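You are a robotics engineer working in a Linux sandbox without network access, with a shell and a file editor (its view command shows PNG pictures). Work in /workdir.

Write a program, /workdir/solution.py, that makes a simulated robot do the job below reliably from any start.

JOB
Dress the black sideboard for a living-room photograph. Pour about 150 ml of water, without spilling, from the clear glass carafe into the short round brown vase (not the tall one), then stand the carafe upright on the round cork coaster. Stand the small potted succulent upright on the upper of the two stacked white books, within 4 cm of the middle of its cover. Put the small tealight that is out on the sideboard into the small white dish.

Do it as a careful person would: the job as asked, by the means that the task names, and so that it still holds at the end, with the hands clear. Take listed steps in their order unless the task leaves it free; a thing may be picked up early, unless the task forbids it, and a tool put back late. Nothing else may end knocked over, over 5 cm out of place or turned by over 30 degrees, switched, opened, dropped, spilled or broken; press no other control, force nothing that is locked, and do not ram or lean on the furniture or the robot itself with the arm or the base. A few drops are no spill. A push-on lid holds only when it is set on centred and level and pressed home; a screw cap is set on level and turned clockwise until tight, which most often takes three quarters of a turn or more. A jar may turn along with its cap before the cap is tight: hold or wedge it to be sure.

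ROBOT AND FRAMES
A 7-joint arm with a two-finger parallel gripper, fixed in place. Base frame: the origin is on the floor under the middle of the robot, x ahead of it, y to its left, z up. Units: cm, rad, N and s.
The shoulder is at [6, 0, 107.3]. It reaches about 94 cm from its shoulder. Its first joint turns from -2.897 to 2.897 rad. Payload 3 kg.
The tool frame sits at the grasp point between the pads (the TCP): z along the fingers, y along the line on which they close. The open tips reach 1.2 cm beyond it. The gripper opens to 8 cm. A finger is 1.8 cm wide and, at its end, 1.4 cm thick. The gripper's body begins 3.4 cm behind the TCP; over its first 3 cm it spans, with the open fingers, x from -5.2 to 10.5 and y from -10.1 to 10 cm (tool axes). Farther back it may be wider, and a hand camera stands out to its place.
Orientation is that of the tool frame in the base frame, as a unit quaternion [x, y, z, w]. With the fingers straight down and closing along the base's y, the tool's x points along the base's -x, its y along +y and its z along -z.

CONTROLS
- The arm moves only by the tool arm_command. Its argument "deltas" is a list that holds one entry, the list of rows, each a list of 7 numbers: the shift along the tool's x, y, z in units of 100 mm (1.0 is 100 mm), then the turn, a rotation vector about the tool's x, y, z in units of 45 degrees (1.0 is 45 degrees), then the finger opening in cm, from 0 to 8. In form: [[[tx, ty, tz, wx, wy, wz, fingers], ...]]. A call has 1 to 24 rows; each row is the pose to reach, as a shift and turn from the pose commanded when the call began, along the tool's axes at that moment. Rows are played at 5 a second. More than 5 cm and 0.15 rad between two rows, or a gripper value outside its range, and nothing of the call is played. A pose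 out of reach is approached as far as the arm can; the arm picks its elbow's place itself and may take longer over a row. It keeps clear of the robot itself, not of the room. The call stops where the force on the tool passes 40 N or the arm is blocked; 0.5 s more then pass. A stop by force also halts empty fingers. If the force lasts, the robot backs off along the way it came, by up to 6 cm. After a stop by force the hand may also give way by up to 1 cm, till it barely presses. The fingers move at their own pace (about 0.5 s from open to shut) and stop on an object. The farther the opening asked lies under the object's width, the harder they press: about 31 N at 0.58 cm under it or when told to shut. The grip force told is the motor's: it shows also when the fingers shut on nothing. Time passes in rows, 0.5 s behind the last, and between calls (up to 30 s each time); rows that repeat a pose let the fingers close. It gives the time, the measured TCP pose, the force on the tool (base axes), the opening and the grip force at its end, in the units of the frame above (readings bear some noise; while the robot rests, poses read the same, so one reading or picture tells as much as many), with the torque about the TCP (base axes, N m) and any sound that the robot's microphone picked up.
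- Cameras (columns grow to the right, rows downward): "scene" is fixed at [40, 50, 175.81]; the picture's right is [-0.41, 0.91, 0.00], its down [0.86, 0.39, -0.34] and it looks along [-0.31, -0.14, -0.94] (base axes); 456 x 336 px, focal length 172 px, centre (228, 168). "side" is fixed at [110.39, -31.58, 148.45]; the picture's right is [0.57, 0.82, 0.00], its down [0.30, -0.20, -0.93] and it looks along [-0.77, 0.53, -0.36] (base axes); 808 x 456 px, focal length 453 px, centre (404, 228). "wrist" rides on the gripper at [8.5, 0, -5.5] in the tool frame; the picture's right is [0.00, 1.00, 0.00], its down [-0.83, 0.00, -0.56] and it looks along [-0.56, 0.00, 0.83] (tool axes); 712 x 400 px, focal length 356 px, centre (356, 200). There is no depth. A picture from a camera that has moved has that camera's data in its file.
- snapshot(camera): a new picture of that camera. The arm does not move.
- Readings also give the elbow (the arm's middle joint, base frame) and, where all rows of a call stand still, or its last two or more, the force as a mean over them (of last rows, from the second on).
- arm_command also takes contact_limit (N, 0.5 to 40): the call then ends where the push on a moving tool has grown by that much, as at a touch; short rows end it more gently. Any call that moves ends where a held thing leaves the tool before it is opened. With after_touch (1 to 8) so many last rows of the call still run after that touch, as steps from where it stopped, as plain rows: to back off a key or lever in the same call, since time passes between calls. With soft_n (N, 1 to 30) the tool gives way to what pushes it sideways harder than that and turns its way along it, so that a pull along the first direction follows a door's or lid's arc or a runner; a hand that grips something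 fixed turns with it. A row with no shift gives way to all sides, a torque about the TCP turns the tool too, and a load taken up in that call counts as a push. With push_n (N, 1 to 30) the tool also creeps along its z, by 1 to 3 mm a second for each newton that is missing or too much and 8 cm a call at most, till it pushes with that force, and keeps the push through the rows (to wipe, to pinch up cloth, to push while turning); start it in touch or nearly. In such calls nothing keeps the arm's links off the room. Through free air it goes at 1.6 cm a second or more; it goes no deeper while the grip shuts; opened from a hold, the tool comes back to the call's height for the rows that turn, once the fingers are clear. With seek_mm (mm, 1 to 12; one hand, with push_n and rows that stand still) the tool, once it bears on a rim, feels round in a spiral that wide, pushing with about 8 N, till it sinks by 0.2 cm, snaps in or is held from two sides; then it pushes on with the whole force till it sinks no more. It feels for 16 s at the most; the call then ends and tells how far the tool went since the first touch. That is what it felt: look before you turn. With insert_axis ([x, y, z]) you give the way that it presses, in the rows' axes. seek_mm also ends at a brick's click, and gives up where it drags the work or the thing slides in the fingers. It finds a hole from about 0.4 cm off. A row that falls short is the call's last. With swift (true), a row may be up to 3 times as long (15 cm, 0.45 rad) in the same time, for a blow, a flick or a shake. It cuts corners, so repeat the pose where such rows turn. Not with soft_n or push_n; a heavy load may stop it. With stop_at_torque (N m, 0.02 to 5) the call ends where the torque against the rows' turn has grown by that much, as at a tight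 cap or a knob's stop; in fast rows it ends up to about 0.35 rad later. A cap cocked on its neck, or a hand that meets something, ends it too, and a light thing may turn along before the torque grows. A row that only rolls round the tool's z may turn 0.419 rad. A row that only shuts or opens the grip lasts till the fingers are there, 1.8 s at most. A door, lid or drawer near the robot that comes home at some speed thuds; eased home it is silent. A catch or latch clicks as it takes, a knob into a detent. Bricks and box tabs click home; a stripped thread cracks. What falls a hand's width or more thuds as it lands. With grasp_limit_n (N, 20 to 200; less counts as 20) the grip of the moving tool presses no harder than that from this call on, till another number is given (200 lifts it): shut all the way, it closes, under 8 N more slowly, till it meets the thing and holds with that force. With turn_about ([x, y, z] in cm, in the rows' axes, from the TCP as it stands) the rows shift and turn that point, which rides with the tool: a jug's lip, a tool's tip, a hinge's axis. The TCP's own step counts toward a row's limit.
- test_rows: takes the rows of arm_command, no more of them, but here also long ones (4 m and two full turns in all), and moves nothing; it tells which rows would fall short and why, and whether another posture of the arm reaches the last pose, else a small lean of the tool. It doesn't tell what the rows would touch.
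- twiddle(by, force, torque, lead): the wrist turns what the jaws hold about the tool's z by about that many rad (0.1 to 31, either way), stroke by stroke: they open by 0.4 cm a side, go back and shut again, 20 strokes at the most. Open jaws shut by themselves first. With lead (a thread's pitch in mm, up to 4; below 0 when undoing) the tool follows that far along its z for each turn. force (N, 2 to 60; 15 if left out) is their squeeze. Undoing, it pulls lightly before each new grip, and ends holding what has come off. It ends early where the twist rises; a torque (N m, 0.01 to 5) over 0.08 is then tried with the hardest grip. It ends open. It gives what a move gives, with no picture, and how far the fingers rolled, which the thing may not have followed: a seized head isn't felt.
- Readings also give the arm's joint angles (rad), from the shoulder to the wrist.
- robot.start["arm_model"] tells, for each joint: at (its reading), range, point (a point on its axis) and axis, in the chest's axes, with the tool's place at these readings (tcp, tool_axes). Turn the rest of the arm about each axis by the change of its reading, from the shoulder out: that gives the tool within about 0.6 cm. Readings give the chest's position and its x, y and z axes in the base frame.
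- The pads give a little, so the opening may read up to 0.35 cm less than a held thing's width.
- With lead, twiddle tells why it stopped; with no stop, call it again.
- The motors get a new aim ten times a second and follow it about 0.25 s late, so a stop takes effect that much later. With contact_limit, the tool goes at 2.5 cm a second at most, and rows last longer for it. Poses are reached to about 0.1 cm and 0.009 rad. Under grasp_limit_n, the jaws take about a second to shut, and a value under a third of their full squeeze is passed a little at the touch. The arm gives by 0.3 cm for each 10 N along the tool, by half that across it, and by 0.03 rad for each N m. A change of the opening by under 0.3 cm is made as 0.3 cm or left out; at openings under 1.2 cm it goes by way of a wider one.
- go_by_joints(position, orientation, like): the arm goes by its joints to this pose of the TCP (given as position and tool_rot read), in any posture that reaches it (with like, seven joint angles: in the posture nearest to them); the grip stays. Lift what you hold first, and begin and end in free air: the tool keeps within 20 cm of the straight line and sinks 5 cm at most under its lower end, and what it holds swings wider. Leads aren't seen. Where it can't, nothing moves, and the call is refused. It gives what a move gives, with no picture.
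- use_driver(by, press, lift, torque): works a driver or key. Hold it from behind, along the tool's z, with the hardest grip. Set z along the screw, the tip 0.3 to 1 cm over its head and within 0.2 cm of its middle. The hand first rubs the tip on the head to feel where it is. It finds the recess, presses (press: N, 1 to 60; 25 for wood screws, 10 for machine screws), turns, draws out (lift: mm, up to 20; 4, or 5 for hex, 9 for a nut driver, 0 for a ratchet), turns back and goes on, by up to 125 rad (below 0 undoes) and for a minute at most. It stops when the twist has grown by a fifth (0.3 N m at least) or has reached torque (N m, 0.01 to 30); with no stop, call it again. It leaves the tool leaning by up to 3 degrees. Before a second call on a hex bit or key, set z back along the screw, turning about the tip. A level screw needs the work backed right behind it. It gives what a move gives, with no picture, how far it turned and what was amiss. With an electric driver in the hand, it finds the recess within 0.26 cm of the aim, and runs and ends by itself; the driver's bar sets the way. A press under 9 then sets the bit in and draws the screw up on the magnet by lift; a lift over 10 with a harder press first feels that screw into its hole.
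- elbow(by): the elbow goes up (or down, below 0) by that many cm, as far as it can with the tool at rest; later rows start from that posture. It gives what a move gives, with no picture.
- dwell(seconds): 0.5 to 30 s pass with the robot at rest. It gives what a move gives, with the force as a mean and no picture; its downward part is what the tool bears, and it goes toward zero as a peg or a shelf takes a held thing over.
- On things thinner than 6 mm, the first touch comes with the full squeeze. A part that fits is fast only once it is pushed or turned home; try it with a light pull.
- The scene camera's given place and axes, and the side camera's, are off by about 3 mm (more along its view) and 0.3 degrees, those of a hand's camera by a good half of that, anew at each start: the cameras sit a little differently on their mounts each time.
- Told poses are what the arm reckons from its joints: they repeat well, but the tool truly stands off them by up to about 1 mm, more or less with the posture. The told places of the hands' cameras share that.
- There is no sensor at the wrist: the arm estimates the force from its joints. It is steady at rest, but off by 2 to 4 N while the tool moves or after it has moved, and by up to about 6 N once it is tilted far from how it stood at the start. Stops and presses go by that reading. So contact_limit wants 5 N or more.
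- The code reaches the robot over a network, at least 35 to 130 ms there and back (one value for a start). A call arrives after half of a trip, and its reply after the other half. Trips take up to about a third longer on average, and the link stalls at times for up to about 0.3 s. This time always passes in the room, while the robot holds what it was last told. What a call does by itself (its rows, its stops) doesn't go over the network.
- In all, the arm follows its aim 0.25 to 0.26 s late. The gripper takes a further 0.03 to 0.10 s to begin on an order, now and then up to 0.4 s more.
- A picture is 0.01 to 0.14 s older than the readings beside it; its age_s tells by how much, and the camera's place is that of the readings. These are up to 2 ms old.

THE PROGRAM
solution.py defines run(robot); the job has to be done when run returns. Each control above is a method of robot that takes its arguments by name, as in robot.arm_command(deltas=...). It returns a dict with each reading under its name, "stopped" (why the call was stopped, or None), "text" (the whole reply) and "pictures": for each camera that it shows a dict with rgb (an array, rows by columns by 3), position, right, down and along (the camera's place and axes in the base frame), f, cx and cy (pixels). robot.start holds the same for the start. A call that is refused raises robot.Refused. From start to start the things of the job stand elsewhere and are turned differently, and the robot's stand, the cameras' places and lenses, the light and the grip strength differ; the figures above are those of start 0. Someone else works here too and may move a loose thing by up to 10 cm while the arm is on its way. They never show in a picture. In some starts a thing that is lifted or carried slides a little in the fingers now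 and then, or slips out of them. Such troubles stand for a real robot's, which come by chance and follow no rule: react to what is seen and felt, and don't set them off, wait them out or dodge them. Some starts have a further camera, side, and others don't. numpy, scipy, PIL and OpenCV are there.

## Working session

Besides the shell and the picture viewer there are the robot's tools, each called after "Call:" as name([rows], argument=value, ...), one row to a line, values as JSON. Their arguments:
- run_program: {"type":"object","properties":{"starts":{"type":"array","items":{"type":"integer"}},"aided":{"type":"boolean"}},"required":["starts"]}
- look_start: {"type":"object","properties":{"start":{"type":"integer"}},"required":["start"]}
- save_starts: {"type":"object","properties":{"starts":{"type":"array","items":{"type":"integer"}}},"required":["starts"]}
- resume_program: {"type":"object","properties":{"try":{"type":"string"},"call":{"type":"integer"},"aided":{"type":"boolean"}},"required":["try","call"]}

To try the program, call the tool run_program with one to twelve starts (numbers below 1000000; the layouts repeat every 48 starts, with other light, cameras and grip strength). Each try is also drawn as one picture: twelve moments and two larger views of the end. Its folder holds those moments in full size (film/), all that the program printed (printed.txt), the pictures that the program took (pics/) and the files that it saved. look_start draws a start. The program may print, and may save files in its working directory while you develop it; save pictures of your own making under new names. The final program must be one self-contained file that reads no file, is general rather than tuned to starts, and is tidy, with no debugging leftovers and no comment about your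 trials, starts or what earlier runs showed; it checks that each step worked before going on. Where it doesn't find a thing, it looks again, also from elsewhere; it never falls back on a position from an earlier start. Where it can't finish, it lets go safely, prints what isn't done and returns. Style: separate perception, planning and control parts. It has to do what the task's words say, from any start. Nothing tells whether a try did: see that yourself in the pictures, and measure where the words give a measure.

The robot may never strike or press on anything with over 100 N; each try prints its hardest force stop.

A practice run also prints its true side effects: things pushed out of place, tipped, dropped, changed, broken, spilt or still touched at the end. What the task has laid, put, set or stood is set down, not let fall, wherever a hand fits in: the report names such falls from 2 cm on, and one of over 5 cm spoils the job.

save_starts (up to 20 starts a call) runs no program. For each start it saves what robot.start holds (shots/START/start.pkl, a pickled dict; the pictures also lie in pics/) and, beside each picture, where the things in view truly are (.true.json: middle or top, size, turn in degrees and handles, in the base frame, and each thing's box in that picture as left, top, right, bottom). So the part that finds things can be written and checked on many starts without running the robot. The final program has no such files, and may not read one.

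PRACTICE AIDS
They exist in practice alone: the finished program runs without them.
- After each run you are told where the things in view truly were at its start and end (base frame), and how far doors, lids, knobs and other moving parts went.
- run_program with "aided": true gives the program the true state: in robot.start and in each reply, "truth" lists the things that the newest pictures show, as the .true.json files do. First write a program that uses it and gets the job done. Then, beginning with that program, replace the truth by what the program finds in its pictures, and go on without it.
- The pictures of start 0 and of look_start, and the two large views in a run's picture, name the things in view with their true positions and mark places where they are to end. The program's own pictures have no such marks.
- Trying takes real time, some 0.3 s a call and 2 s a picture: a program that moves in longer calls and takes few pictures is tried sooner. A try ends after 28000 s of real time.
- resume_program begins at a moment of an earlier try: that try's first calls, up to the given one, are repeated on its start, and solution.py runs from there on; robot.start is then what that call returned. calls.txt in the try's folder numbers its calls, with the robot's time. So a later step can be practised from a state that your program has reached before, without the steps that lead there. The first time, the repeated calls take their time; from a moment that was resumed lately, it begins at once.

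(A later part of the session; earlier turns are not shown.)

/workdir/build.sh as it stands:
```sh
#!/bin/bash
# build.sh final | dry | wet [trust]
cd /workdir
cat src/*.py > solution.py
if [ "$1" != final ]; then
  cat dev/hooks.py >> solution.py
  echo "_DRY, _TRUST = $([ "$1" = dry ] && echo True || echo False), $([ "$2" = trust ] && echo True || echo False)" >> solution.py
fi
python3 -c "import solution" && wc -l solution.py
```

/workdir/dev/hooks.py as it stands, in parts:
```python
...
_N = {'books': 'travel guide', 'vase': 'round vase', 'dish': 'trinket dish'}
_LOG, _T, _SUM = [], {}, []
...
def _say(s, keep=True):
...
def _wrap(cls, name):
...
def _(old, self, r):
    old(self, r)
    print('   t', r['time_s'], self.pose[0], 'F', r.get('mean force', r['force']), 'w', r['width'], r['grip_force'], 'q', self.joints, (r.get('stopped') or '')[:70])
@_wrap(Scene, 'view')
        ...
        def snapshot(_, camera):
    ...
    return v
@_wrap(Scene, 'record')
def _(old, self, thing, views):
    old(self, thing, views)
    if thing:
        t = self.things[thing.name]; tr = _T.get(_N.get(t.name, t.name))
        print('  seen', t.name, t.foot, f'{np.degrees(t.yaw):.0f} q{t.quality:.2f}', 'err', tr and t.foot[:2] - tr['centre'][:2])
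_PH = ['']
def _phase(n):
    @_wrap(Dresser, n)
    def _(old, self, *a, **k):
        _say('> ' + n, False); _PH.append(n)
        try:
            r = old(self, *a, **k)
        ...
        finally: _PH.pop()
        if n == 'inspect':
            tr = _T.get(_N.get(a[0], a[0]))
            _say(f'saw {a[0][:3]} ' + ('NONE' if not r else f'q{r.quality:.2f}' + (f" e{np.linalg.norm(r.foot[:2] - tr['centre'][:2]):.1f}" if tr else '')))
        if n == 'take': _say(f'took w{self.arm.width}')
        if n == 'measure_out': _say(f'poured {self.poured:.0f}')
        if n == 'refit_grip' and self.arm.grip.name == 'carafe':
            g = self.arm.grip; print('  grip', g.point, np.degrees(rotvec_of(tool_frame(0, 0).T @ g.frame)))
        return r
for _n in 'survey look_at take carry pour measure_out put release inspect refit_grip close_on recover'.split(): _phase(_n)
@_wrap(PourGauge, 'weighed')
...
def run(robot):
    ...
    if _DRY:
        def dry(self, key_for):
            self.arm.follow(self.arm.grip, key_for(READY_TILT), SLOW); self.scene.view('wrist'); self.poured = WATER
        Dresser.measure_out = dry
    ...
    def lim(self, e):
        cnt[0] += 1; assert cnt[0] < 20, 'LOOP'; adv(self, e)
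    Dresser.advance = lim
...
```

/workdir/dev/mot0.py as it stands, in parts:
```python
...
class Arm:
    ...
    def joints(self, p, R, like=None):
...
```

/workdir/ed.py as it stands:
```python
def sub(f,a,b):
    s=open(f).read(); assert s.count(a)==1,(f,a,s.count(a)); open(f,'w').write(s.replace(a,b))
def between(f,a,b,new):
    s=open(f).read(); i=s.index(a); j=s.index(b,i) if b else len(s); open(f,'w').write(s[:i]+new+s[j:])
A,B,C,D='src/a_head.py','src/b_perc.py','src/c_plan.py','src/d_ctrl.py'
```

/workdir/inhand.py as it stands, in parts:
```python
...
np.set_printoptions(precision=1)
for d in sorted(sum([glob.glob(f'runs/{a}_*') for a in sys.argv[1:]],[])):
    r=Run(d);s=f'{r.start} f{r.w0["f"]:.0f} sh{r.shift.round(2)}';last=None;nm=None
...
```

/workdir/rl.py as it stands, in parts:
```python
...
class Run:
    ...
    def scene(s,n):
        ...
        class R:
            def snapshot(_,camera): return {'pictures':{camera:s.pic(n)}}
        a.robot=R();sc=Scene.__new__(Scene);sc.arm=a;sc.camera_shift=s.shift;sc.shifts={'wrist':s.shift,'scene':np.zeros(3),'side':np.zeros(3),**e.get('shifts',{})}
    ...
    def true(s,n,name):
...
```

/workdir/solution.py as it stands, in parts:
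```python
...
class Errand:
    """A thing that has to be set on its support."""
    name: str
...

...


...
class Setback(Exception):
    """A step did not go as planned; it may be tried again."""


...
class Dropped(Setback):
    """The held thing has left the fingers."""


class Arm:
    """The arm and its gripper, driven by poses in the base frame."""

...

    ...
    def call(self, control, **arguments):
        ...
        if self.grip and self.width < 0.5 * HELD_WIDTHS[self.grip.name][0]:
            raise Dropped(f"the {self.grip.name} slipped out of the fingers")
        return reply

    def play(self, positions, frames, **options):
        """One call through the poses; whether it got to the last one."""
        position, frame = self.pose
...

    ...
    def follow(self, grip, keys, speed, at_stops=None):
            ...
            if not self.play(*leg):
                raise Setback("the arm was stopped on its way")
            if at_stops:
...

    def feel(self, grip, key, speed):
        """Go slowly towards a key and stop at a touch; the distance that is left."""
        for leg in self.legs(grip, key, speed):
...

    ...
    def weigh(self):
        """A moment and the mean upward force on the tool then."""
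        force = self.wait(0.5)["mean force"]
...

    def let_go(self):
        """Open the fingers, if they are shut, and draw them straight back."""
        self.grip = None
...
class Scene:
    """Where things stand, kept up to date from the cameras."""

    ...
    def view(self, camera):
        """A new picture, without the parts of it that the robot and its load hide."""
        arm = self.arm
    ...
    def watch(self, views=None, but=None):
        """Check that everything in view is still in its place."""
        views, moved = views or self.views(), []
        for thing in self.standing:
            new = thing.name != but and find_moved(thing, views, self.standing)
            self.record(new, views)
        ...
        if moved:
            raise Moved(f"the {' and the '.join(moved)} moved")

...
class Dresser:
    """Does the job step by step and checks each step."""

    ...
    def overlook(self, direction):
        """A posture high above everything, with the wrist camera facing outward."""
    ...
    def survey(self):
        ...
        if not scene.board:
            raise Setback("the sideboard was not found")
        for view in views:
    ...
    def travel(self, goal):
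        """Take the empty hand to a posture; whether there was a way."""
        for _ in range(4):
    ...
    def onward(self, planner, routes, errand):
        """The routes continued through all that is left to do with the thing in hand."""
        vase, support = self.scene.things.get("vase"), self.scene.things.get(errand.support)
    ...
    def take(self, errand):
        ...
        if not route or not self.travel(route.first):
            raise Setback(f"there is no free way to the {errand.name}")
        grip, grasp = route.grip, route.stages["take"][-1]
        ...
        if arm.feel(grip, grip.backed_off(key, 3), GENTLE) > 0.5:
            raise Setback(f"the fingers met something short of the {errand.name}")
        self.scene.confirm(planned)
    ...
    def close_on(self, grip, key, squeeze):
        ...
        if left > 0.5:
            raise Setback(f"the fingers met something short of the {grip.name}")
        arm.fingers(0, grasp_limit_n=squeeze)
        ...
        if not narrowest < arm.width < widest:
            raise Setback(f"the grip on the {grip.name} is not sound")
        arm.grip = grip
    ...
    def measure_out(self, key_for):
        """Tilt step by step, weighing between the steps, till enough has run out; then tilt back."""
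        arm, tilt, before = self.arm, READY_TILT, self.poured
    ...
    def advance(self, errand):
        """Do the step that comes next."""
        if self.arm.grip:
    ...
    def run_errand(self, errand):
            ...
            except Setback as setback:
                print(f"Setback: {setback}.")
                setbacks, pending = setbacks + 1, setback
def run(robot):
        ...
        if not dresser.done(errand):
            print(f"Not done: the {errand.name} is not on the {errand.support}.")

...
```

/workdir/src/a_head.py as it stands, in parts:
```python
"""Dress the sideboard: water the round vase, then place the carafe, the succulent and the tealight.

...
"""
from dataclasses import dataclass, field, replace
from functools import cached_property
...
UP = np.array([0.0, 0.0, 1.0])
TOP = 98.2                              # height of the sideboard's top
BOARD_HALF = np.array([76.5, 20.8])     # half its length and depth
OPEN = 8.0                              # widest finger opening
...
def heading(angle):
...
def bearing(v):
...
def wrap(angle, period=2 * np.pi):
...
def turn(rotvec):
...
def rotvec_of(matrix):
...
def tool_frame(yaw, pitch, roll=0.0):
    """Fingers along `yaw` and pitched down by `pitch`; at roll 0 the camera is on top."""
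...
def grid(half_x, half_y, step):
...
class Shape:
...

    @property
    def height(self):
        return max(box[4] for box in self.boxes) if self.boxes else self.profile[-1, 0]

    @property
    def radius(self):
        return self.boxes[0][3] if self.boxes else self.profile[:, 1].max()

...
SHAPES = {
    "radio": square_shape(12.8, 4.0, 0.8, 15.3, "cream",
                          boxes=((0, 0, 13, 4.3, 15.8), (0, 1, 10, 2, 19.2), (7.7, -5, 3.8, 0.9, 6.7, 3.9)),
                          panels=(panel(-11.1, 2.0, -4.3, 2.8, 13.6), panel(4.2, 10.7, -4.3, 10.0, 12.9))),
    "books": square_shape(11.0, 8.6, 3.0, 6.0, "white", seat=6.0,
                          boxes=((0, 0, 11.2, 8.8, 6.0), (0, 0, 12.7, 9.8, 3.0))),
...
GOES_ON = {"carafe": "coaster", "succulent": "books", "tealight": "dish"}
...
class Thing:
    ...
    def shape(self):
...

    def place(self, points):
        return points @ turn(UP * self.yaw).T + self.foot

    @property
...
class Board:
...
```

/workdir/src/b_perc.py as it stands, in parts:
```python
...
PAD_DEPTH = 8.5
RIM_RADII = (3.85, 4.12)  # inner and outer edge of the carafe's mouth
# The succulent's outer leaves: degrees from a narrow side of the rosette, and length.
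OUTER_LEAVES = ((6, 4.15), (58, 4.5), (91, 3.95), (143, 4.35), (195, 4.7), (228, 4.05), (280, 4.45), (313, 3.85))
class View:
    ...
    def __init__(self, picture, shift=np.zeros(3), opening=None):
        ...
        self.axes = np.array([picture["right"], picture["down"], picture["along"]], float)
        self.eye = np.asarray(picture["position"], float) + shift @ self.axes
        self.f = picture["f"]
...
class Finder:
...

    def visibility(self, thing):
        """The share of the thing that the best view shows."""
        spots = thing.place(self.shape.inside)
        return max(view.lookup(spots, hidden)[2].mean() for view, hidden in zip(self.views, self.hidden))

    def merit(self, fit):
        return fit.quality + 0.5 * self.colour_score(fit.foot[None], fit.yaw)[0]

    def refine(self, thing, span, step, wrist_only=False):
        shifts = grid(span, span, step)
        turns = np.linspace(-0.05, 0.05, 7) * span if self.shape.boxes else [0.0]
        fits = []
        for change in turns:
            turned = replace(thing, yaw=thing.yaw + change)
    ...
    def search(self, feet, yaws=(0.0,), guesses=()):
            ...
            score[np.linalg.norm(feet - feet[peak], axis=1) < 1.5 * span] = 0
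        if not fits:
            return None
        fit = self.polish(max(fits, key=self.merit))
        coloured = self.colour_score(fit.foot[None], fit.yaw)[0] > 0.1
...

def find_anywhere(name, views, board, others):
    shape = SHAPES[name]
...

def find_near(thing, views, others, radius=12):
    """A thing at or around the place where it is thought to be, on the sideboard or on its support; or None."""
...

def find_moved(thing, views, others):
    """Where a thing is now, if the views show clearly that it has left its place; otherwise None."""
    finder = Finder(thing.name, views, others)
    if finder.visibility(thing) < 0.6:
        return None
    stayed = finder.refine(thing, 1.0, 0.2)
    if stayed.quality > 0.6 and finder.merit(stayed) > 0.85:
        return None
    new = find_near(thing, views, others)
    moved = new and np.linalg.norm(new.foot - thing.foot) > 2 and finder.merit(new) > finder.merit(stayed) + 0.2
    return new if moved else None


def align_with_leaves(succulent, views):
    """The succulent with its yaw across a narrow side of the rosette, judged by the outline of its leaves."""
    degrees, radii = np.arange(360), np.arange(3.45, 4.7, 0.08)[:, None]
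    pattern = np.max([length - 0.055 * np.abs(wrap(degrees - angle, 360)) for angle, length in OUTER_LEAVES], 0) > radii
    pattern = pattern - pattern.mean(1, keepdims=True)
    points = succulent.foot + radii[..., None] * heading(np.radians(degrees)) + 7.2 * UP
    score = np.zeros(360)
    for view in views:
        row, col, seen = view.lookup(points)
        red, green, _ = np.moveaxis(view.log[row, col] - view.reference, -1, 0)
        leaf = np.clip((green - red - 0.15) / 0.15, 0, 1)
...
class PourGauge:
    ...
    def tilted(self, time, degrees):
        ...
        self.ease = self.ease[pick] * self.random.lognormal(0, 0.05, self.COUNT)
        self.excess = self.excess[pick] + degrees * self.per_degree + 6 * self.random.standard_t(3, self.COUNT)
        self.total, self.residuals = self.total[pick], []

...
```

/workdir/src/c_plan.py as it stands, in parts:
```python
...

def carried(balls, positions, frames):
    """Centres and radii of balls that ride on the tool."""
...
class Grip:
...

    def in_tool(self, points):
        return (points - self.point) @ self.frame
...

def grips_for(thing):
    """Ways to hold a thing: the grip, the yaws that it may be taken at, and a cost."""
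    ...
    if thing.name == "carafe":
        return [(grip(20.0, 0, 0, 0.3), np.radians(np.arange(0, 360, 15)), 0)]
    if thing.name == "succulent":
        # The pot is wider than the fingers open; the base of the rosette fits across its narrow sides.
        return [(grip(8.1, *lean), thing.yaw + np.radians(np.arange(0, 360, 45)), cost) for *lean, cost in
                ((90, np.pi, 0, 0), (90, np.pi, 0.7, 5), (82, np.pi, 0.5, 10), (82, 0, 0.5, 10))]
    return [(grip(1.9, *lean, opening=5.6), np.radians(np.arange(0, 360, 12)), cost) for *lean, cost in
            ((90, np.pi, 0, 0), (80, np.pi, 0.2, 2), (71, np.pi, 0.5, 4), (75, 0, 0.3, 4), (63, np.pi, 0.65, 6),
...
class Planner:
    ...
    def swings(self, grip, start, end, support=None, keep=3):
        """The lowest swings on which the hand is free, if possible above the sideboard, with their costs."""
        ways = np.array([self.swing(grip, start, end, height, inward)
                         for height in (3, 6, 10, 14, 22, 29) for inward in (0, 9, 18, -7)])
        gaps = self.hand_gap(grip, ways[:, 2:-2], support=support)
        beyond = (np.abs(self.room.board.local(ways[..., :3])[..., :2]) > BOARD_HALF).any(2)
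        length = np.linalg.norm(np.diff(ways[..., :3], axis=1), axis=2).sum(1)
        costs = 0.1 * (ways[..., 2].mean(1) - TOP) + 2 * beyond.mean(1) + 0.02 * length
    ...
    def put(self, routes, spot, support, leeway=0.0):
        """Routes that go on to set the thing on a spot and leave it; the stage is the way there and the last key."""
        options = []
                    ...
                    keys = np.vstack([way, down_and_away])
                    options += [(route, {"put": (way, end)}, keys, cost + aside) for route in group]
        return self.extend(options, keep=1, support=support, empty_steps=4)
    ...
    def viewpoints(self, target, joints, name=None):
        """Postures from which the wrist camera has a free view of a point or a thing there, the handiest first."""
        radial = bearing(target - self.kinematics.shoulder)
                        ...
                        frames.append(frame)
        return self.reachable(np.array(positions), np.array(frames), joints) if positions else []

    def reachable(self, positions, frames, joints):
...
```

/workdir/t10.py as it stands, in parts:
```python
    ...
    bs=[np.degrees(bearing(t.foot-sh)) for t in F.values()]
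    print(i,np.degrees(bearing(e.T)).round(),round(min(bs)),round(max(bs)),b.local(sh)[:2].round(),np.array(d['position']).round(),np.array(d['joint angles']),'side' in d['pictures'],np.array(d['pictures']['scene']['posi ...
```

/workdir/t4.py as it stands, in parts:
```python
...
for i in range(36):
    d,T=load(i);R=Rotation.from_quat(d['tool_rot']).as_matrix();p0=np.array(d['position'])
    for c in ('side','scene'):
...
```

View /workdir/v/a.jpg

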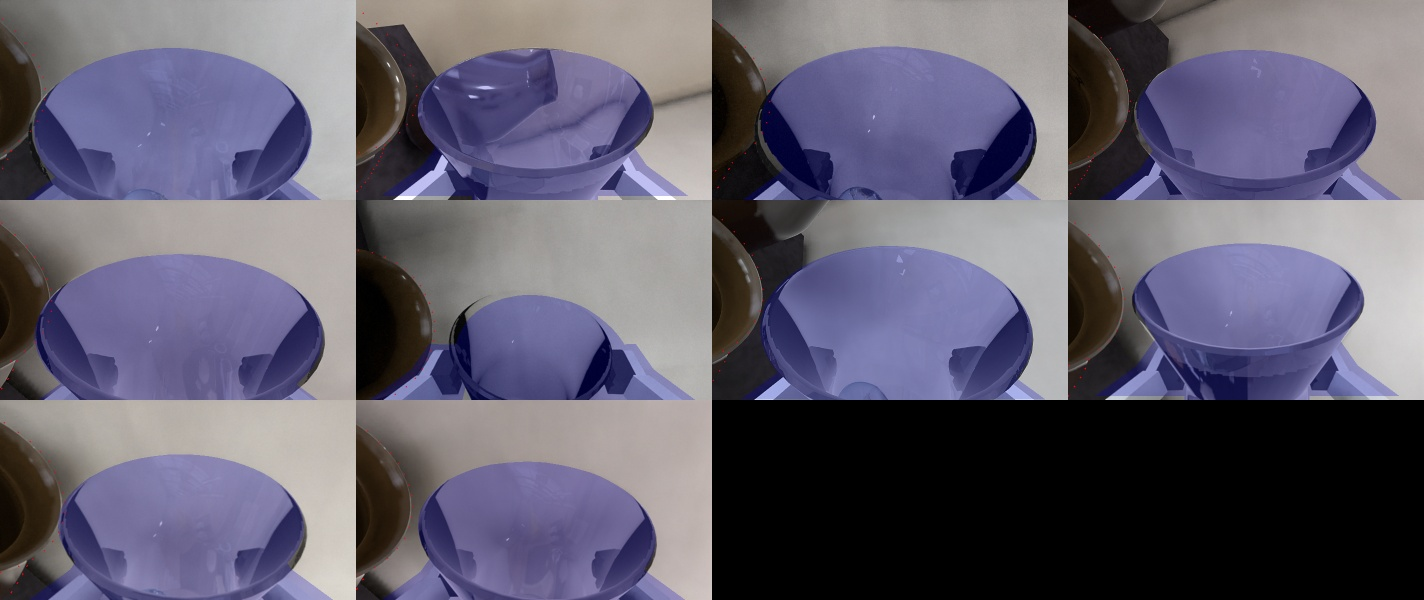

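```bash
cd /workdir && export OMP_NUM_THREADS=1 OPENBLAS_NUM_THREADS=1; cat > e1.py <<'E'
from ed import *
sub(B,"RIM_RADII = (3.85, 4.12)","RIM_RADII = (3.9, 4.1)")
between(B,"    def visibility(self","    def merit(",'''    def visibility(self, thing):
        """The share of the thing, and of its outline, that the best view shows."""
        spots, shares = thing.place(self.shape.inside), [0.0]
        for view, hidden in zip(self.views, self.hidden):
            share = view.lookup(spots, hidden)[2].mean()
            if share:
                shares.append(min(share, view.lookup(view.outline(thing)[0], hidden)[2].mean()))
        return max(shares)

    def colouring(self, fit):
        return self.colour_score(fit.foot[None], fit.yaw)[0]

''')
sub(B,"return fit.quality + 0.5 * self.colour_score(fit.foot[None], fit.yaw)[0]","return fit.quality + 0.5 * self.colouring(fit)")
between(B,"        if not fits:\n            return None\n        fit = self.polish","def find_anywhere",'''        polished = map(self.polish, sorted(fits, key=self.merit, reverse=True))
        return next((fit for fit in polished if fit.quality > (0.3 if self.colouring(fit) > 0.1 else 0.42)), None)


''')
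between(B,"def find_moved(","def align_with_leaves",'''def find_moved(thing, views, others):
    """Where a thing is now, if the views show clearly that it has left its place; otherwise None."""
    finder = Finder(thing.name, views, others)
    if finder.visibility(thing) < 0.6:
        return None
    stayed = finder.refine(thing, 1.2, 0.2)
    if stayed.quality > 0.6 and finder.merit(stayed) > 0.85:
        return None
    new = find_near(thing, views, others)
    moved = new and np.linalg.norm(new.foot - thing.foot) > 2 and finder.visibility(new) > 0.5 \\
        and finder.merit(new) > finder.merit(stayed) + 0.2
    return new if moved else None


def mouth_in_view(vase, view):
    """Whether a close picture shows the rim of the vase's mouth where it is expected."""
    points, normals = view.trace(vase.loops[-1], 0.25)
    moved = points + grid(1.0, 1.0, 0.05)[:, None]
    seen = view.lookup(moved)[2]
    return ((view.edge_strength(view.project(moved)[0], normals) * seen).sum(1) / (seen.sum(1) + 8)).max() > 0.33


''')
sub(B,'''        self.excess = self.excess[pick] + degrees * self.per_degree + 6 * self.random.standard_t(3, self.COUNT)
''','''        surprise = 5 * self.random.standard_t(2, self.COUNT)
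        self.excess = self.excess[pick] + degrees * self.per_degree + np.minimum(surprise, 40)
''')
sub(C,'''        ways = np.array([self.swing(grip, start, end, height, inward)
''','''        spare = 2 if grip.name == "carafe" else 0  # it may slide down as far as its rim
        ways = np.array([self.swing(grip, start, end, height + spare, inward)
''')
sub(C,"grip(1.9, *lean, opening=5.6)","grip(height, *lean, opening=5.6)")
sub(C,'''cost) for *lean, cost in
            ((90, np.pi, 0, 0), (80, np.pi, 0.2, 2), (71, np.pi, 0.5, 4), (75, 0, 0.3, 4), (63, np.pi, 0.65, 6),
             (60, 0, 0.6, 6))]''','''cost) for height, *lean, cost in
            ((1.55, 90, np.pi, 0, 0), (1.65, 80, np.pi, 0.2, 2), (1.75, 71, np.pi, 0.4, 4), (1.7, 75, 0, 0.3, 4),
             (1.8, 63, np.pi, 0.55, 6), (1.8, 60, 0, 0.55, 6))]''')
sub(C,'''    def in_tool(self, points):''','''    def slid(self, offset):
        """The grip on the carafe after its rim has moved; sideways it can only have turned between the pads."""
        offset = np.where(np.abs(offset) > [0.6, 0.27, 0.35], offset, 0)
        height = SHAPES[self.name].height
        turned = turn([-offset[1] / (height - self.point[2]), offset[0] / height, 0])
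        return replace(self, point=(self.point - height * UP - offset) @ turned + height * UP,
                       frame=turned.T @ self.frame)

    def in_tool(self, points):''')
sub(C,'''def grips_for(thing):''','''CARAFE_GRIP = Grip("carafe", np.array([-0.3, 0, 20.0]), tool_frame(0, 0))  # level, round its waist


def grips_for(thing):''')
sub(C,"[(grip(20.0, 0, 0, 0.3), np","[(CARAFE_GRIP, np")
sub(C,'''        return self.reachable(np.array(positions), np.array(frames), joints) if positions else []
''','''        postures = self.reachable(np.array(positions), np.array(frames), joints) if positions else []
        return [posture for posture in postures if np.linalg.norm(posture - joints) > 0.3]
''')
sub(C,"Postures from which the wrist camera has a free view of a point or a thing there, the handiest first.","New postures from which the wrist camera sees a point, or the named thing there; the nearest first.")
E
python3 e1.py
cat > src/d_ctrl.py <<'E'


# ======================================================================================
# Control
# ======================================================================================

WATER = 150.0                                # ml to pour
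STEADY, SLOW, GENTLE, CREEP = 13, 7, 2.2, 1  # speeds of the tool
TOUCH = 6.0                                  # the force that counts as a touch
SURVEY_BEARINGS = np.radians([-40, 3, 47, 90])
MOST_STEPS = 24                              # for one errand, with all repeats


@dataclass(frozen=True)
class Errand:
    """A thing that has to be set on its support."""
    name: str
    leeway: float     # how far off the middle it may be aimed
    tolerance: float  # how far off the middle it may end
    squeeze: float    # the hardest grip that it gets

    @property
    def support(self):
        return GOES_ON[self.name]


ERRANDS = (Errand("carafe", 0.4, 1.8, 200), Errand("succulent", 1.5, 3.0, 20), Errand("tealight", 0.8, 3.0, 20))


class Setback(Exception):
    """A step did not go as planned; it may be tried again."""


class Dropped(Setback):
    """The held thing has left the fingers."""


class Arm:
    """The arm and its gripper, driven by poses in the base frame."""

    def __init__(self, robot):
        self.robot, self.kinematics = robot, Kinematics(robot.start)
        self.opening = OPEN  # as commanded
        self.grip = None     # on the thing that is held
        self.read(robot.start)

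    @property
    def key(self):
        return self.grip.key_at(*self.pose)

    def read(self, reply):
        self.pose = np.array(reply["position"], float), Rotation.from_quat(reply["tool_rot"]).as_matrix()
        self.joints = np.array(reply["joint angles"], float)
        self.width, self.time = reply["width"], reply["time_s"]

    def call(self, control, **arguments):
        reply = control(**arguments)
        self.read(reply)
        if self.grip and self.width < 0.5 * HELD_WIDTHS[self.grip.name][0]:
            raise Dropped(f"the {self.grip.name} slipped out of the fingers")
        return reply

    def go(self, posture):
        """Go by the joints; whether the posture was reached."""
        position, frame = self.kinematics.chain(posture)[:2]
        try:
            reply = self.call(self.robot.go_by_joints, position=position[0].tolist(), like=posture.tolist(),
                              orientation=Rotation.from_matrix(frame[0]).as_quat().tolist())
        except self.robot.Refused:
            return False
        if reply["stopped"]:
            raise Setback("the arm was stopped on its way")
        return np.abs(self.joints - posture).max() < 0.25

    def play(self, positions, frames, **options):
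        """One call through the poses; whether it got to the last one."""
        position, frame = self.pose
        rows = np.column_stack([(positions - position) @ frame / 10, rotvec_of(frame.T @ frames) / (np.pi / 4),
                                np.full(len(positions), self.opening)])
        if self.call(self.robot.arm_command, deltas=[rows.tolist()], **options)["stopped"]:
            self.wait(0.5)
            return False
        return np.linalg.norm(self.pose[0] - positions[-1]) < 1.5 \
            and np.linalg.norm(rotvec_of(self.pose[1].T @ frames[-1])) < 0.08

    def legs(self, grip, keys, speed):
        positions, frames = grip.poses(np.atleast_2d(keys))
        return legs(np.vstack([self.pose[0], positions]), np.vstack([self.pose[1][None], frames]), speed)

    def follow(self, grip, keys, speed, at_stops=None):
        for leg in self.legs(grip, keys, speed):
            if not self.play(*leg):
                raise Setback("the arm was stopped on its way")
            if at_stops:
                at_stops()

    def feel(self, grip, key, speed):
        """Go slowly towards a key and stop at a touch; the distance that is left."""
        for leg in self.legs(grip, key, speed):
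            if not self.play(*leg, contact_limit=TOUCH):
                break
        return np.linalg.norm(grip.poses(key)[0] - self.pose[0])

    def fingers(self, opening, **options):
        self.opening = opening
        self.call(self.robot.arm_command, deltas=[[[0.0] * 6 + [float(opening)]] * 4], **options)

    def wait(self, seconds):
        return self.call(self.robot.dwell, seconds=seconds)

    def weigh(self):
        """A moment and the mean upward force on the tool then."""
        force = self.wait(0.5)["mean force"]
        return self.time - 0.25, force[2]

    def let_go(self):
        """Open the fingers, if they are shut, and draw them straight back."""
        grip, self.grip = self.grip, None
        if not self.opening:
            self.fingers(min(max(self.width, HELD_WIDTHS[grip.name][0] if grip else 4.4) + 1.0, OPEN))
        hand, key = Grip("hand", *self.pose), np.zeros(5)
        if grip and grip.name == "carafe" and grip.point[2] > CARAFE_GRIP.point[2] + 0.5:
            key = shifted(key, (CARAFE_GRIP.point[2] - grip.point[2]) * UP)  # down to the waist, where there is room
            self.follow(hand, key, GENTLE)
        self.follow(hand, hand.backed_off(key, 3), GENTLE)
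        self.follow(hand, hand.backed_off(key, 8), SLOW)


class Scene:
    """Where things stand, kept up to date from the cameras."""

    def __init__(self, arm):
        self.arm, self.board = arm, None
        self.things = {}    # by name, each where it was last seen or left
        self.known = set()  # names of those that were found there at the last look for them
        self.camera_shift = wrist_camera_shift(arm.robot.start["pictures"]["wrist"])

    @property
    def standing(self):
        return [thing for thing in self.things.values() if not self.arm.grip or thing.name != self.arm.grip.name]

    def view(self, camera):
        """A new picture, without the parts of it that the robot and its load hide."""
        arm = self.arm
        picture = arm.robot.snapshot(camera=camera)["pictures"][camera]
        if camera == "wrist":
            view = View(picture, self.camera_shift, arm.width)
        else:
            view = View(picture)
            centres, radii = arm.kinematics.balls(arm.joints)
            view.cover_balls(centres[0], radii)
            view.cover_balls(*carried(np.vstack([HAND_BALLS, finger_balls(arm.width)]), *arm.pose))
        if arm.grip:
            position, frame = arm.pose
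            loops = [position + arm.grip.in_tool(loop) @ frame.T for loop in SHAPES[arm.grip.name].loops]
            for pair in zip(loops, loops[1:]):
                view.cover(np.vstack(pair))
        if self.board:
            view.balance(self.board)
        return view

    def views(self):
        return [self.view("wrist"), self.view("scene")]

    def record(self, name, found, views):
        self.known.discard(name)
        if not found:
            return None
        self.known.add(name)
        self.things[name] = align_with_leaves(found, views) if name == "succulent" else found
        return self.things[name]

    def search(self, name, views):
        """Look for a thing all over the sideboard."""
        return self.record(name, find_anywhere(name, views, self.board, self.standing), views)

    def locate(self, guess, view, radius=12):
        """Look for a thing around a place."""
        return self.record(guess.name, find_near(guess, [view], self.standing, radius), [view])

    def watch(self, views, but=None):
        """Check that everything in view is still in its place."""
        moved = []
        for thing in self.standing:
            new = thing.name != but and find_moved(thing, views, self.standing)
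            if new:
                moved.append(self.record(thing.name, new, views).name)
        if moved:
            raise Setback(f"the {' and the '.join(moved)} moved")

    def confirm(self, planned, views):
        """A thing's exact place, provided that everything still is where a plan expects it."""
        thing = self.locate(planned, views[0])
        if not thing or np.linalg.norm(thing.foot - planned.foot) > 1.5:
            raise Setback(f"the {planned.name} is not where it was")
        self.watch(views, but=planned.name)
        return thing

    def drift(self, name, view):
        """How far off its recorded place a close picture shows a thing; zero if it is not seen well."""
        thing = self.things[name]
        fit = Finder(name, [view], self.standing).refine(thing, 1.2, 0.06)
        if fit.quality > 0.5:
            self.things[name] = fit
        return self.things[name].foot - thing.foot

    def in_place(self, errand):
        if not self.known >= {errand.name, errand.support}:
            return False
        return np.linalg.norm((self.things[errand.name].foot - self.things[errand.support].foot)[:2]) < errand.tolerance


class Dresser:
    """Does the job step by step and checks each step."""

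    def __init__(self, robot):
        self.random = np.random.default_rng(0)
        self.arm = Arm(robot)
        self.scene = Scene(self.arm)
        self.poured = 0.0
        self.emptied = False  # whether the carafe has been tilted all the way

    @property
    def planner(self):
        return Planner(self.arm.kinematics, Room(self.scene.board, self.scene.standing), self.random)

    @property
    def here(self):
        return Route(self.arm.grip, self.arm.joints, self.arm.joints, self.arm.key)

    # ----- looking round

    def travel(self, goal):
        """Take the empty hand to a posture; whether there was a way."""
        for _ in range(5):
            way = self.planner.travel(self.arm.joints, goal)
            if way is not None and all(self.arm.go(posture) for posture in way):
                return True
        return False

    def survey(self):
        """Sweep round high above the sideboard and find it and all that is on it."""
        scene, views = self.scene, []
        for offset in np.radians([0, -22, -66]):
            views.append(scene.view("scene"))
            for direction in sorted(SURVEY_BEARINGS, reverse=bool(self.arm.joints[0] > SURVEY_BEARINGS.mean())):
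                self.arm.go(overlook(self.arm.kinematics, direction + offset))
                views.append(scene.view("wrist"))
            scene.board = find_board(views)
            if scene.board:
                break
        else:
            raise Setback("the sideboard was not found")
        for view in views:
            view.balance(scene.board)
        for name in [name for name in SHAPES if not scene.search(name, views)]:
            self.seek(name)

    def look_at(self, point, name):
        return any(self.travel(posture) for posture in self.planner.viewpoints(point, self.arm.joints, name)[:3])

    def seek(self, name):
        """Go and look for a thing: where it was last, from two sides; on its support; then all along the sideboard."""
        scene = self.scene
        guesses = [scene.things[name]] * 2 if name in scene.things else []
        if guesses and GOES_ON.get(name) in scene.things:
            guesses.append(Thing(name, scene.things[GOES_ON[name]].seat))
        for guess in guesses:
            if self.look_at(guess.foot + guess.shape.height / 2 * UP, name) \
                    and scene.locate(guess, scene.view("wrist"), 18):
                return True
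        return any(self.look_at(scene.board.place(np.array([along, 0, 0])), name)
                   and scene.search(name, [scene.view("wrist")])
                   for along in np.linspace(1, -1, 5) * (BOARD_HALF[0] - 15))

    # ----- taking, carrying and setting down

    def take(self, errand):
        arm, planner, planned = self.arm, self.planner, self.scene.things[errand.name]
        route = planner.handle(planned, arm.joints, lambda routes: self.onward(planner, routes, errand))
        if not route or not self.travel(route.first):
            raise Setback(f"there is no free way to the {errand.name}")
        grip, grasp = route.grip, route.stages["take"][-1]
        arm.fingers(grip.opening)

        def aim():
            thing = self.scene.confirm(planned, self.scene.views())
            twist = wrap(thing.yaw - grasp[3], np.pi / 4) if errand.name == "succulent" else 0
            return np.r_[thing.foot, grasp[3] + twist, 0]

        arm.follow(grip, grip.backed_off(aim(), 6), STEADY)
        if arm.feel(grip, grip.backed_off(aim(), 3), GENTLE) > 0.5:
            raise Setback(f"the fingers met something short of the {errand.name}")
        self.close_on(grip, aim(), errand.squeeze)

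    def close_on(self, grip, key, squeeze):
        arm = self.arm
        self.scene.known.discard(grip.name)
        left = arm.feel(grip, key, 0.8 * GENTLE)
        if left > 0.5 and grip.name == "succulent":
            # A finger has come down on the rosette's base; a light squeeze higher up centres the plant.
            arm.follow(grip, grip.backed_off(key, left + 0.2), GENTLE)
            self.scene.confirm(self.scene.things[grip.name], self.scene.views())
            self.scene.known.discard(grip.name)
            arm.fingers(0, grasp_limit_n=squeeze)
            arm.fingers(grip.opening)
            left = arm.feel(grip, key, CREEP)
        if left > 0.5:
            raise Setback(f"the fingers met something short of the {grip.name}")
        arm.fingers(0, grasp_limit_n=squeeze)
        narrowest, widest = HELD_WIDTHS[grip.name]
        if not narrowest < arm.width < widest:
            raise Setback(f"the grip on the {grip.name} is not sound")
        arm.grip = grip

    def look_past_load(self):
        """New views; a carafe that has slid in the fingers is allowed for from now on."""
        arm, views = self.arm, self.scene.views()
        offset = rim_offset(views[0], *arm.pose, CARAFE_GRIP) if arm.grip.name == "carafe" else None
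        if offset is not None:
            arm.grip = CARAFE_GRIP.slid(offset)
        return views

    def fit_to_pour(self):
        return self.arm.width < HELD_WIDTHS["carafe"][1] \
            and np.linalg.norm(self.arm.grip.point - CARAFE_GRIP.point) < 1.3

    def carry(self, way, check):
        """Rise, swing across and sink along a way, with a check at each stop."""
        for keys, speed in ((way[:3], SLOW), (way[3:-3], STEADY), (way[-3:], SLOW)):
            if np.abs(keys[:, :3] - self.arm.key[:3]).max() > 0.5 or speed == STEADY:
                self.arm.follow(self.arm.grip, keys, speed, check)

    def put(self, way, end, support):
        arm = self.arm
        self.carry(way, lambda: self.scene.watch(self.look_past_load()))
        if support:
            end = shifted(end, self.scene.drift(support, self.scene.view("wrist")))
        if arm.feel(arm.grip, arm.grip.raised(end, 1.5), GENTLE) < 0.5:
            arm.feel(arm.grip, shifted(end, -1.5 * UP), CREEP)
        if arm.key[2] < end[2] - 1.3:
            self.scene.known.discard(support)
            raise Setback(f"nothing bears the {arm.grip.name}")
        self.release()

    def release(self):
        """Let go of what is, or has just been, in the fingers."""
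        name, key = self.arm.grip.name, self.arm.key
        self.scene.things[name] = Thing(name, seated(name, key[None, :3], self.scene.standing)[0], key[3])
        self.arm.let_go()

    # ----- pouring

    def pour(self, way, yaw, side):
        arm, vase = self.arm, self.scene.things["vase"]
        upright, looking, _ = pour_stations(vase, yaw, side)

        def checked_views():
            views = self.look_past_load()
            if not self.fit_to_pour():
                raise Setback("the carafe slid in the fingers")
            return views

        def check_mouth():
            if not mouth_in_view(vase, checked_views()[0]):
                raise Setback("the vase's mouth is not under the carafe's lip")

        self.carry(way, lambda: self.scene.watch(checked_views()))
        arm.follow(arm.grip, spread((upright, looking), (8,)), STEADY)
        vase = self.scene.confirm(vase, checked_views())
        ready = pour_stations(vase, yaw, side)[-1]
        arm.follow(arm.grip, spread((looking, ready), (6,)), SLOW)
        try:
            self.measure_out(lambda tilt: pour_key(vase, yaw, side, tilt), check_mouth)
        finally:
            arm.follow(arm.grip, np.vstack([ready, spread((ready, looking, upright), (6, 8))]), STEADY)

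    def measure_out(self, key_for, check):
        """Tilt step by step, weighing between the steps, till enough has run out; then tilt back."""
        arm, tilt, before = self.arm, READY_TILT, self.poured
        arm.follow(arm.grip, key_for(tilt), SLOW)
        gauge, wanted = PourGauge(arm.time, self.random), WATER - before
        try:
            while not self.emptied:
                gauge.weighed(*arm.weigh())
                self.poured = before + gauge.poured(0.9)
                if gauge.samples == 1:
                    check()
                elif gauge.poured(1.4) > wanted:
                    break
                elif gauge.poured(6) < wanted:
                    step = np.radians(np.clip((wanted + 30 - gauge.poured(1000)) / 28, 0.6, 2.0))
                    tilt, last = tilt + step, abs(arm.key[4])
                    arm.follow(arm.grip, key_for(tilt), STEADY)
                    gauge.tilted(arm.time - 0.3, np.degrees(abs(arm.key[4]) - last))
                    self.emptied = tilt > LAST_TILT
        finally:
            arm.follow(arm.grip, [key_for(angle) for angle in np.linspace(tilt, READY_TILT, 5)[1:]], 1.6 * STEADY)
            arm.wait(1.0)

    # ----- the job

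    def wants_water(self, errand):
        return errand.name == "carafe" and self.poured < 0.88 * WATER and not self.emptied

    def done(self, errand):
        return self.scene.in_place(errand) and not self.wants_water(errand)

    def needs(self, errand):
        return [errand.support] + ["vase"] * int(self.wants_water(errand))

    def onward(self, planner, routes, errand):
        """The routes continued through all that is left to do with the thing in hand."""
        if self.wants_water(errand):
            routes = planner.pour(routes, self.scene.things["vase"])
        return planner.put(routes, self.scene.things[errand.support].seat, errand.support, errand.leeway)

    def go_on_with_load(self, errand):
        """Pour or set down; where that cannot be done, the thing is set aside, to be taken anew."""
        ready = self.scene.known.issuperset(self.needs(errand)) and (not self.wants_water(errand) or self.fit_to_pour())
        routes = self.onward(self.planner, [self.here], errand) if ready else []
        if not routes:
            self.set_aside()
        elif self.wants_water(errand):
            self.pour(*routes[0].stages["pour"])
        else:
            self.put(*routes[0].stages["put"])

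    def set_aside(self):
        routes = self.planner.put_anywhere(self.here)
        if not routes:
            raise Setback(f"there is no free way for the {self.arm.grip.name}")
        self.put(*routes[0].stages["put"])

    def advance(self, errand):
        """Do the step that comes next."""
        missing = [name for name in self.needs(errand) + [errand.name] if name not in self.scene.known]
        if self.arm.grip:
            self.go_on_with_load(errand)
        elif not missing:
            self.take(errand)
        elif not self.seek(missing[0]):
            raise Setback(f"the {missing[0]} was not found")

    def attempt(self, step, *arguments):
        """Do a step; after a setback, get the hand free again. Tells whether the step went well."""
        try:
            step(*arguments)
            return True
        except Setback as setback:
            print(f"Setback: {setback}.")
            with suppress(Setback):
                if isinstance(setback, Dropped):
                    self.release()
                elif not self.arm.grip and self.scene.board and self.planner.free_gap(self.arm.joints) < 3:
                    self.arm.let_go()
            return False

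    def run_errand(self, errand):
        for _ in range(MOST_STEPS):
            if self.done(errand):
                return
            self.attempt(self.advance, errand)
        if self.arm.grip and not self.attempt(self.set_aside):
            self.attempt(self.lower_and_release)

    def lower_and_release(self):
        arm = self.arm
        if arm.grip:
            arm.feel(arm.grip, np.r_[arm.key[:2], TOP - 1, arm.key[3], 0], GENTLE)
            self.release()

    def stand_back(self):
        """Take the hand clear, and check from there that everything is still in its place."""
        direction = np.clip(bearing(self.scene.board.middle), *SURVEY_BEARINGS[[0, -1]])
        self.travel(overlook(self.arm.kinematics, direction))
        self.scene.watch(self.scene.views())

    def dress(self):
        if any(self.attempt(self.survey) for _ in range(2)):
            for _ in range(2):
                for errand in ERRANDS:
                    self.run_errand(errand)
                if self.attempt(self.stand_back):
                    break

    def shortcomings(self):
        little = [f"only {self.poured:.0f} ml of water are poured"] if self.poured < 0.88 * WATER else []
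        return little + [f"the {errand.name} is not seen on the {errand.support}"
                         for errand in ERRANDS if not self.scene.in_place(errand)]


def run(robot):
    dresser = Dresser(robot)
    dresser.dress()
    shortcomings = dresser.shortcomings()
    print("Not done: " + "; ".join(shortcomings) + "." if shortcomings
          else f"Done, with about {dresser.poured:.0f} ml poured.")
E
cat > e1.py <<'E'
from ed import *
sub(A,"from dataclasses import","from contextlib import suppress\nfrom dataclasses import")
sub(A,'''    def place(self, points):
        return points @ turn(UP * self.yaw).T + self.foot
''','''    @property
    def seat(self):
        return self.foot + self.shape.seat * UP

    def place(self, points):
        return points @ turn(UP * self.yaw).T + self.foot
''')
between(B,"def find_near(","def find_moved",'''def seated(name, feet, others):
    """Places for a thing's foot, brought to the height of the sideboard or of the thing's support."""
    feet = feet * [1, 1, 0] + TOP * UP
    for support in (other for other in others if other.name == GOES_ON.get(name)):
        feet[support.distance(feet + (support.shape.height - 0.1) * UP) < 0, 2] += support.shape.seat
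    return feet


def find_near(thing, views, board, others, radius=12):
    """A thing at or around the place where it is thought to be, or None."""
    step = 1.5 if thing.shape.boxes else min(1.0, 0.3 * thing.shape.radius)
    yaws = thing.yaw + np.radians(np.arange(-30, 31, 10)) if thing.shape.boxes else (0.0,)
    feet = thing.foot + grid(radius, radius, step)
    feet = seated(thing.name, np.vstack([thing.foot, feet[board.holds(feet, 0.5 * thing.shape.radius)]]), others)
    return Finder(thing.name, views, others).search(feet, yaws, [replace(thing, foot=feet[0])])


''')
sub(B,"def find_moved(thing, views, others):","def find_moved(thing, views, board, others):")
sub(B,"new = find_near(thing, views, others)","new = find_near(thing, views, board, others)")
sub(D,"find_near(guess, [view], self.standing, radius)","find_near(guess, [view], self.board, self.standing, radius)")
sub(D,"find_moved(thing, views, self.standing)","find_moved(thing, views, self.board, self.standing)")
open(A,'a').write('''
    def holds(self, points, margin=0.0):
        return (np.abs(self.local(points)[..., :2]) < BOARD_HALF - margin).all(-1)
''')
sub(C,"        beyond = (np.abs(self.room.board.local(ways[..., :3])[..., :2]) > BOARD_HALF).any(2)\n","        beyond = ~self.room.board.holds(ways[..., :3], 2.0)\n")
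sub(C,'{"put": (way, end)}','{"put": (way, end, support)}')
sub(C,"Routes that go on to set the thing on a spot and leave it; the stage is the way there and the last key.","Routes that go on to set the thing down and leave it; the stage is the way, the last key and the support.")
sub(C,"def carried(balls",'''def overlook(kinematics, direction):
    """A posture high above everything, with the wrist camera facing outward."""
    position = kinematics.shoulder * [1, 1, 0] + 30 * heading(direction) + (TOP + 50) * UP
    seed = [[direction, -0.5, 0, 1.5, 0, 2.1, 0]]
    return kinematics.solve(position, tool_frame(direction, np.pi / 2, np.pi), seed)[0][0]


def carried(balls''')
H='dev/hooks.py'
between(H,"@_wrap(Scene, 'record')","_PH = ",'''@_wrap(Scene, 'record')
def _(old, self, name, thing, views):
    t = old(self, name, thing, views); tr = _T.get(_N.get(name, name))
    if t: print('  seen', t.name, t.foot, f'{np.degrees(t.yaw):.0f} q{t.quality:.2f}', 'err', tr and t.foot[:2] - tr['centre'][:2])
    if not t or (tr and np.linalg.norm(t.foot[:2] - tr['centre'][:2]) > 1.1): _say(f'saw {name} #{len(_LOG)} ' + ('NONE' if not t else f"q{t.quality:.2f} e{t.foot[:2] - tr['centre'][:2]}"))
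    return t
@_wrap(Arm, 'go')
def _(old, self, q):
    t = self.time; ok = old(self, q)
    if not ok: _say('go refused' if t == self.time else 'go off'); print(q)
    return ok
''')
between(H,"        if n == 'inspect':","        if n == 'take'","")
sub(H,"release inspect refit_grip close_on recover","release seek look_past_load close_on set_aside stand_back")
sub(H,"n == 'refit_grip'","n == 'look_past_load'")
sub(H,"def dry(self, key_for):","def dry(self, key_for, check):")
sub(H,"self.scene.view('wrist'); self.poured","check(); self.poured")
sub(H,"cnt[0] < 20","cnt[0] < 30")
E
python3 e1.py; ./build.sh dry
cat > tw.py <<'E'
# watch test: false alarms and detection of displaced beliefs
from rl import *
from collections import Counter
rng=np.random.default_rng(0);C=Counter();T=0
for d in sorted(sum([glob.glob(f'runs/{a}') for a in sys.argv[1:]],[])):
    r=Run(d);first=next(e for e in r.L if len(e['things'])==9)['things']
    for n,e in enumerate(r.L[:66],1):
        if e['cam']=='scene' and e['board'] and r.L[n-2]['cam']=='wrist':
            sc=r.scene(n);V=[r.view(n-1),r.view(n)];sc.things['radio']=Thing('radio',*first['radio'])
            for k in GOES_ON:
                c=r.true(n,k)
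                if c is not None: sc.things[k]=Thing(k,seated(k,c[None],sc.standing)[0])
            for t in sc.standing:
                t0=time.time();m=find_moved(t,V,sc.board,sc.standing);T+=time.time()-t0
                if m:
                    f=Finder(t.name,V,sc.standing);s=f.refine(t,1.2,.2)
                    print('FALSE',r.start,n,t.name,m.foot-t.foot,f'new q{m.quality:.2f} c{f.colouring(m):.2f} old q{s.quality:.2f} c{f.colouring(s):.2f} vis {f.visibility(t):.2f}')
                if n%3==0:
                    b=replace(t,foot=t.foot+rng.uniform(4,10)*heading(rng.uniform(0,7)));m=find_moved(b,V,sc.board,sc.standing)
                    C[t.name,'none' if not m else 'ok' if np.linalg.norm(m.foot-t.foot)<1.5 else 'off']+=1
            C['pairs','']+=1
print(sorted(C.items()),T/C['pairs',''])
E
python3 tw.py '010*' '011_start5[0-2]' > v/o1 & python3 tw.py '011_start5[3-7]' > v/o2; wait; cat v/o1 v/o2
```

```text
1736 solution.py
FALSE 50 51 tealight [ 3.61 -1.8   0.  ] new q0.40 c0.60 old q0.24 c0.32 vis 1.00
FALSE 50 53 tealight [ 3.61 -1.71  0.  ] new q0.40 c0.56 old q0.25 c0.29 vis 1.00
FALSE 50 55 tealight [ 3.61 -1.8   0.  ] new q0.41 c0.61 old q0.26 c0.35 vis 1.00
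FALSE 50 57 tealight [ 3.61 -1.71  0.  ] new q0.40 c0.60 old q0.27 c0.26 vis 1.00
FALSE 50 61 tealight [ 3.7  -1.71  0.  ] new q0.40 c0.63 old q0.23 c0.34 vis 1.00
FALSE 50 63 tealight [ 3.7  -1.71  0.  ] new q0.40 c0.62 old q0.25 c0.36 vis 1.00
FALSE 50 65 tealight [ 3.7 -1.8  0. ] new q0.41 c0.60 old q0.24 c0.33 vis 1.00
[(('books', 'none'), 15), (('books', 'ok'), 20), (('carafe', 'none'), 9), (('carafe', 'off'), 2), (('carafe', 'ok'), 20), (('coaster', 'none'), 30), (('coaster', 'ok'), 5), (('dish', 'none'), 10), (('dish', 'ok'), 25), (('pairs', ''), 114), (('radio', 'none'), 10), (('radio', 'off'), 4), (('radio', 'ok'), 21), (('succulent', 'none'), 7), (('succulent', 'off'), 1), (('succulent', 'ok'), 25), (('tall vase', 'none'), 15), (('tall vase', 'off'), 1), (('tall vase', 'ok'), 19), (('tealight', 'none'), 9), (('tealight', 'off'), 2), (('tealight', 'ok'), 21), (('vase', 'none'), 11), (('vase', 'ok'), 24)] 0.5545185678883603
[(('books', 'none'), 16), (('books', 'ok'), 18), (('carafe', 'none'), 6), (('carafe', 'ok'), 23), (('coaster', 'none'), 29), (('coaster', 'ok'), 5), (('dish', 'none'), 11), (('dish', 'ok'), 23), (('pairs', ''), 111), (('radio', 'none'), 9), (('radio', 'off'), 7), (('radio', 'ok'), 18), (('succulent', 'none'), 11), (('succulent', 'ok'), 20), (('tall vase', 'none'), 29), (('tall vase', 'off'), 1), (('tall vase', 'ok'), 4), (('tealight', 'none'), 6), (('tealight', 'ok'), 23), (('vase', 'none'), 16), (('vase', 'ok'), 18)] 0.4926968522973963
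```

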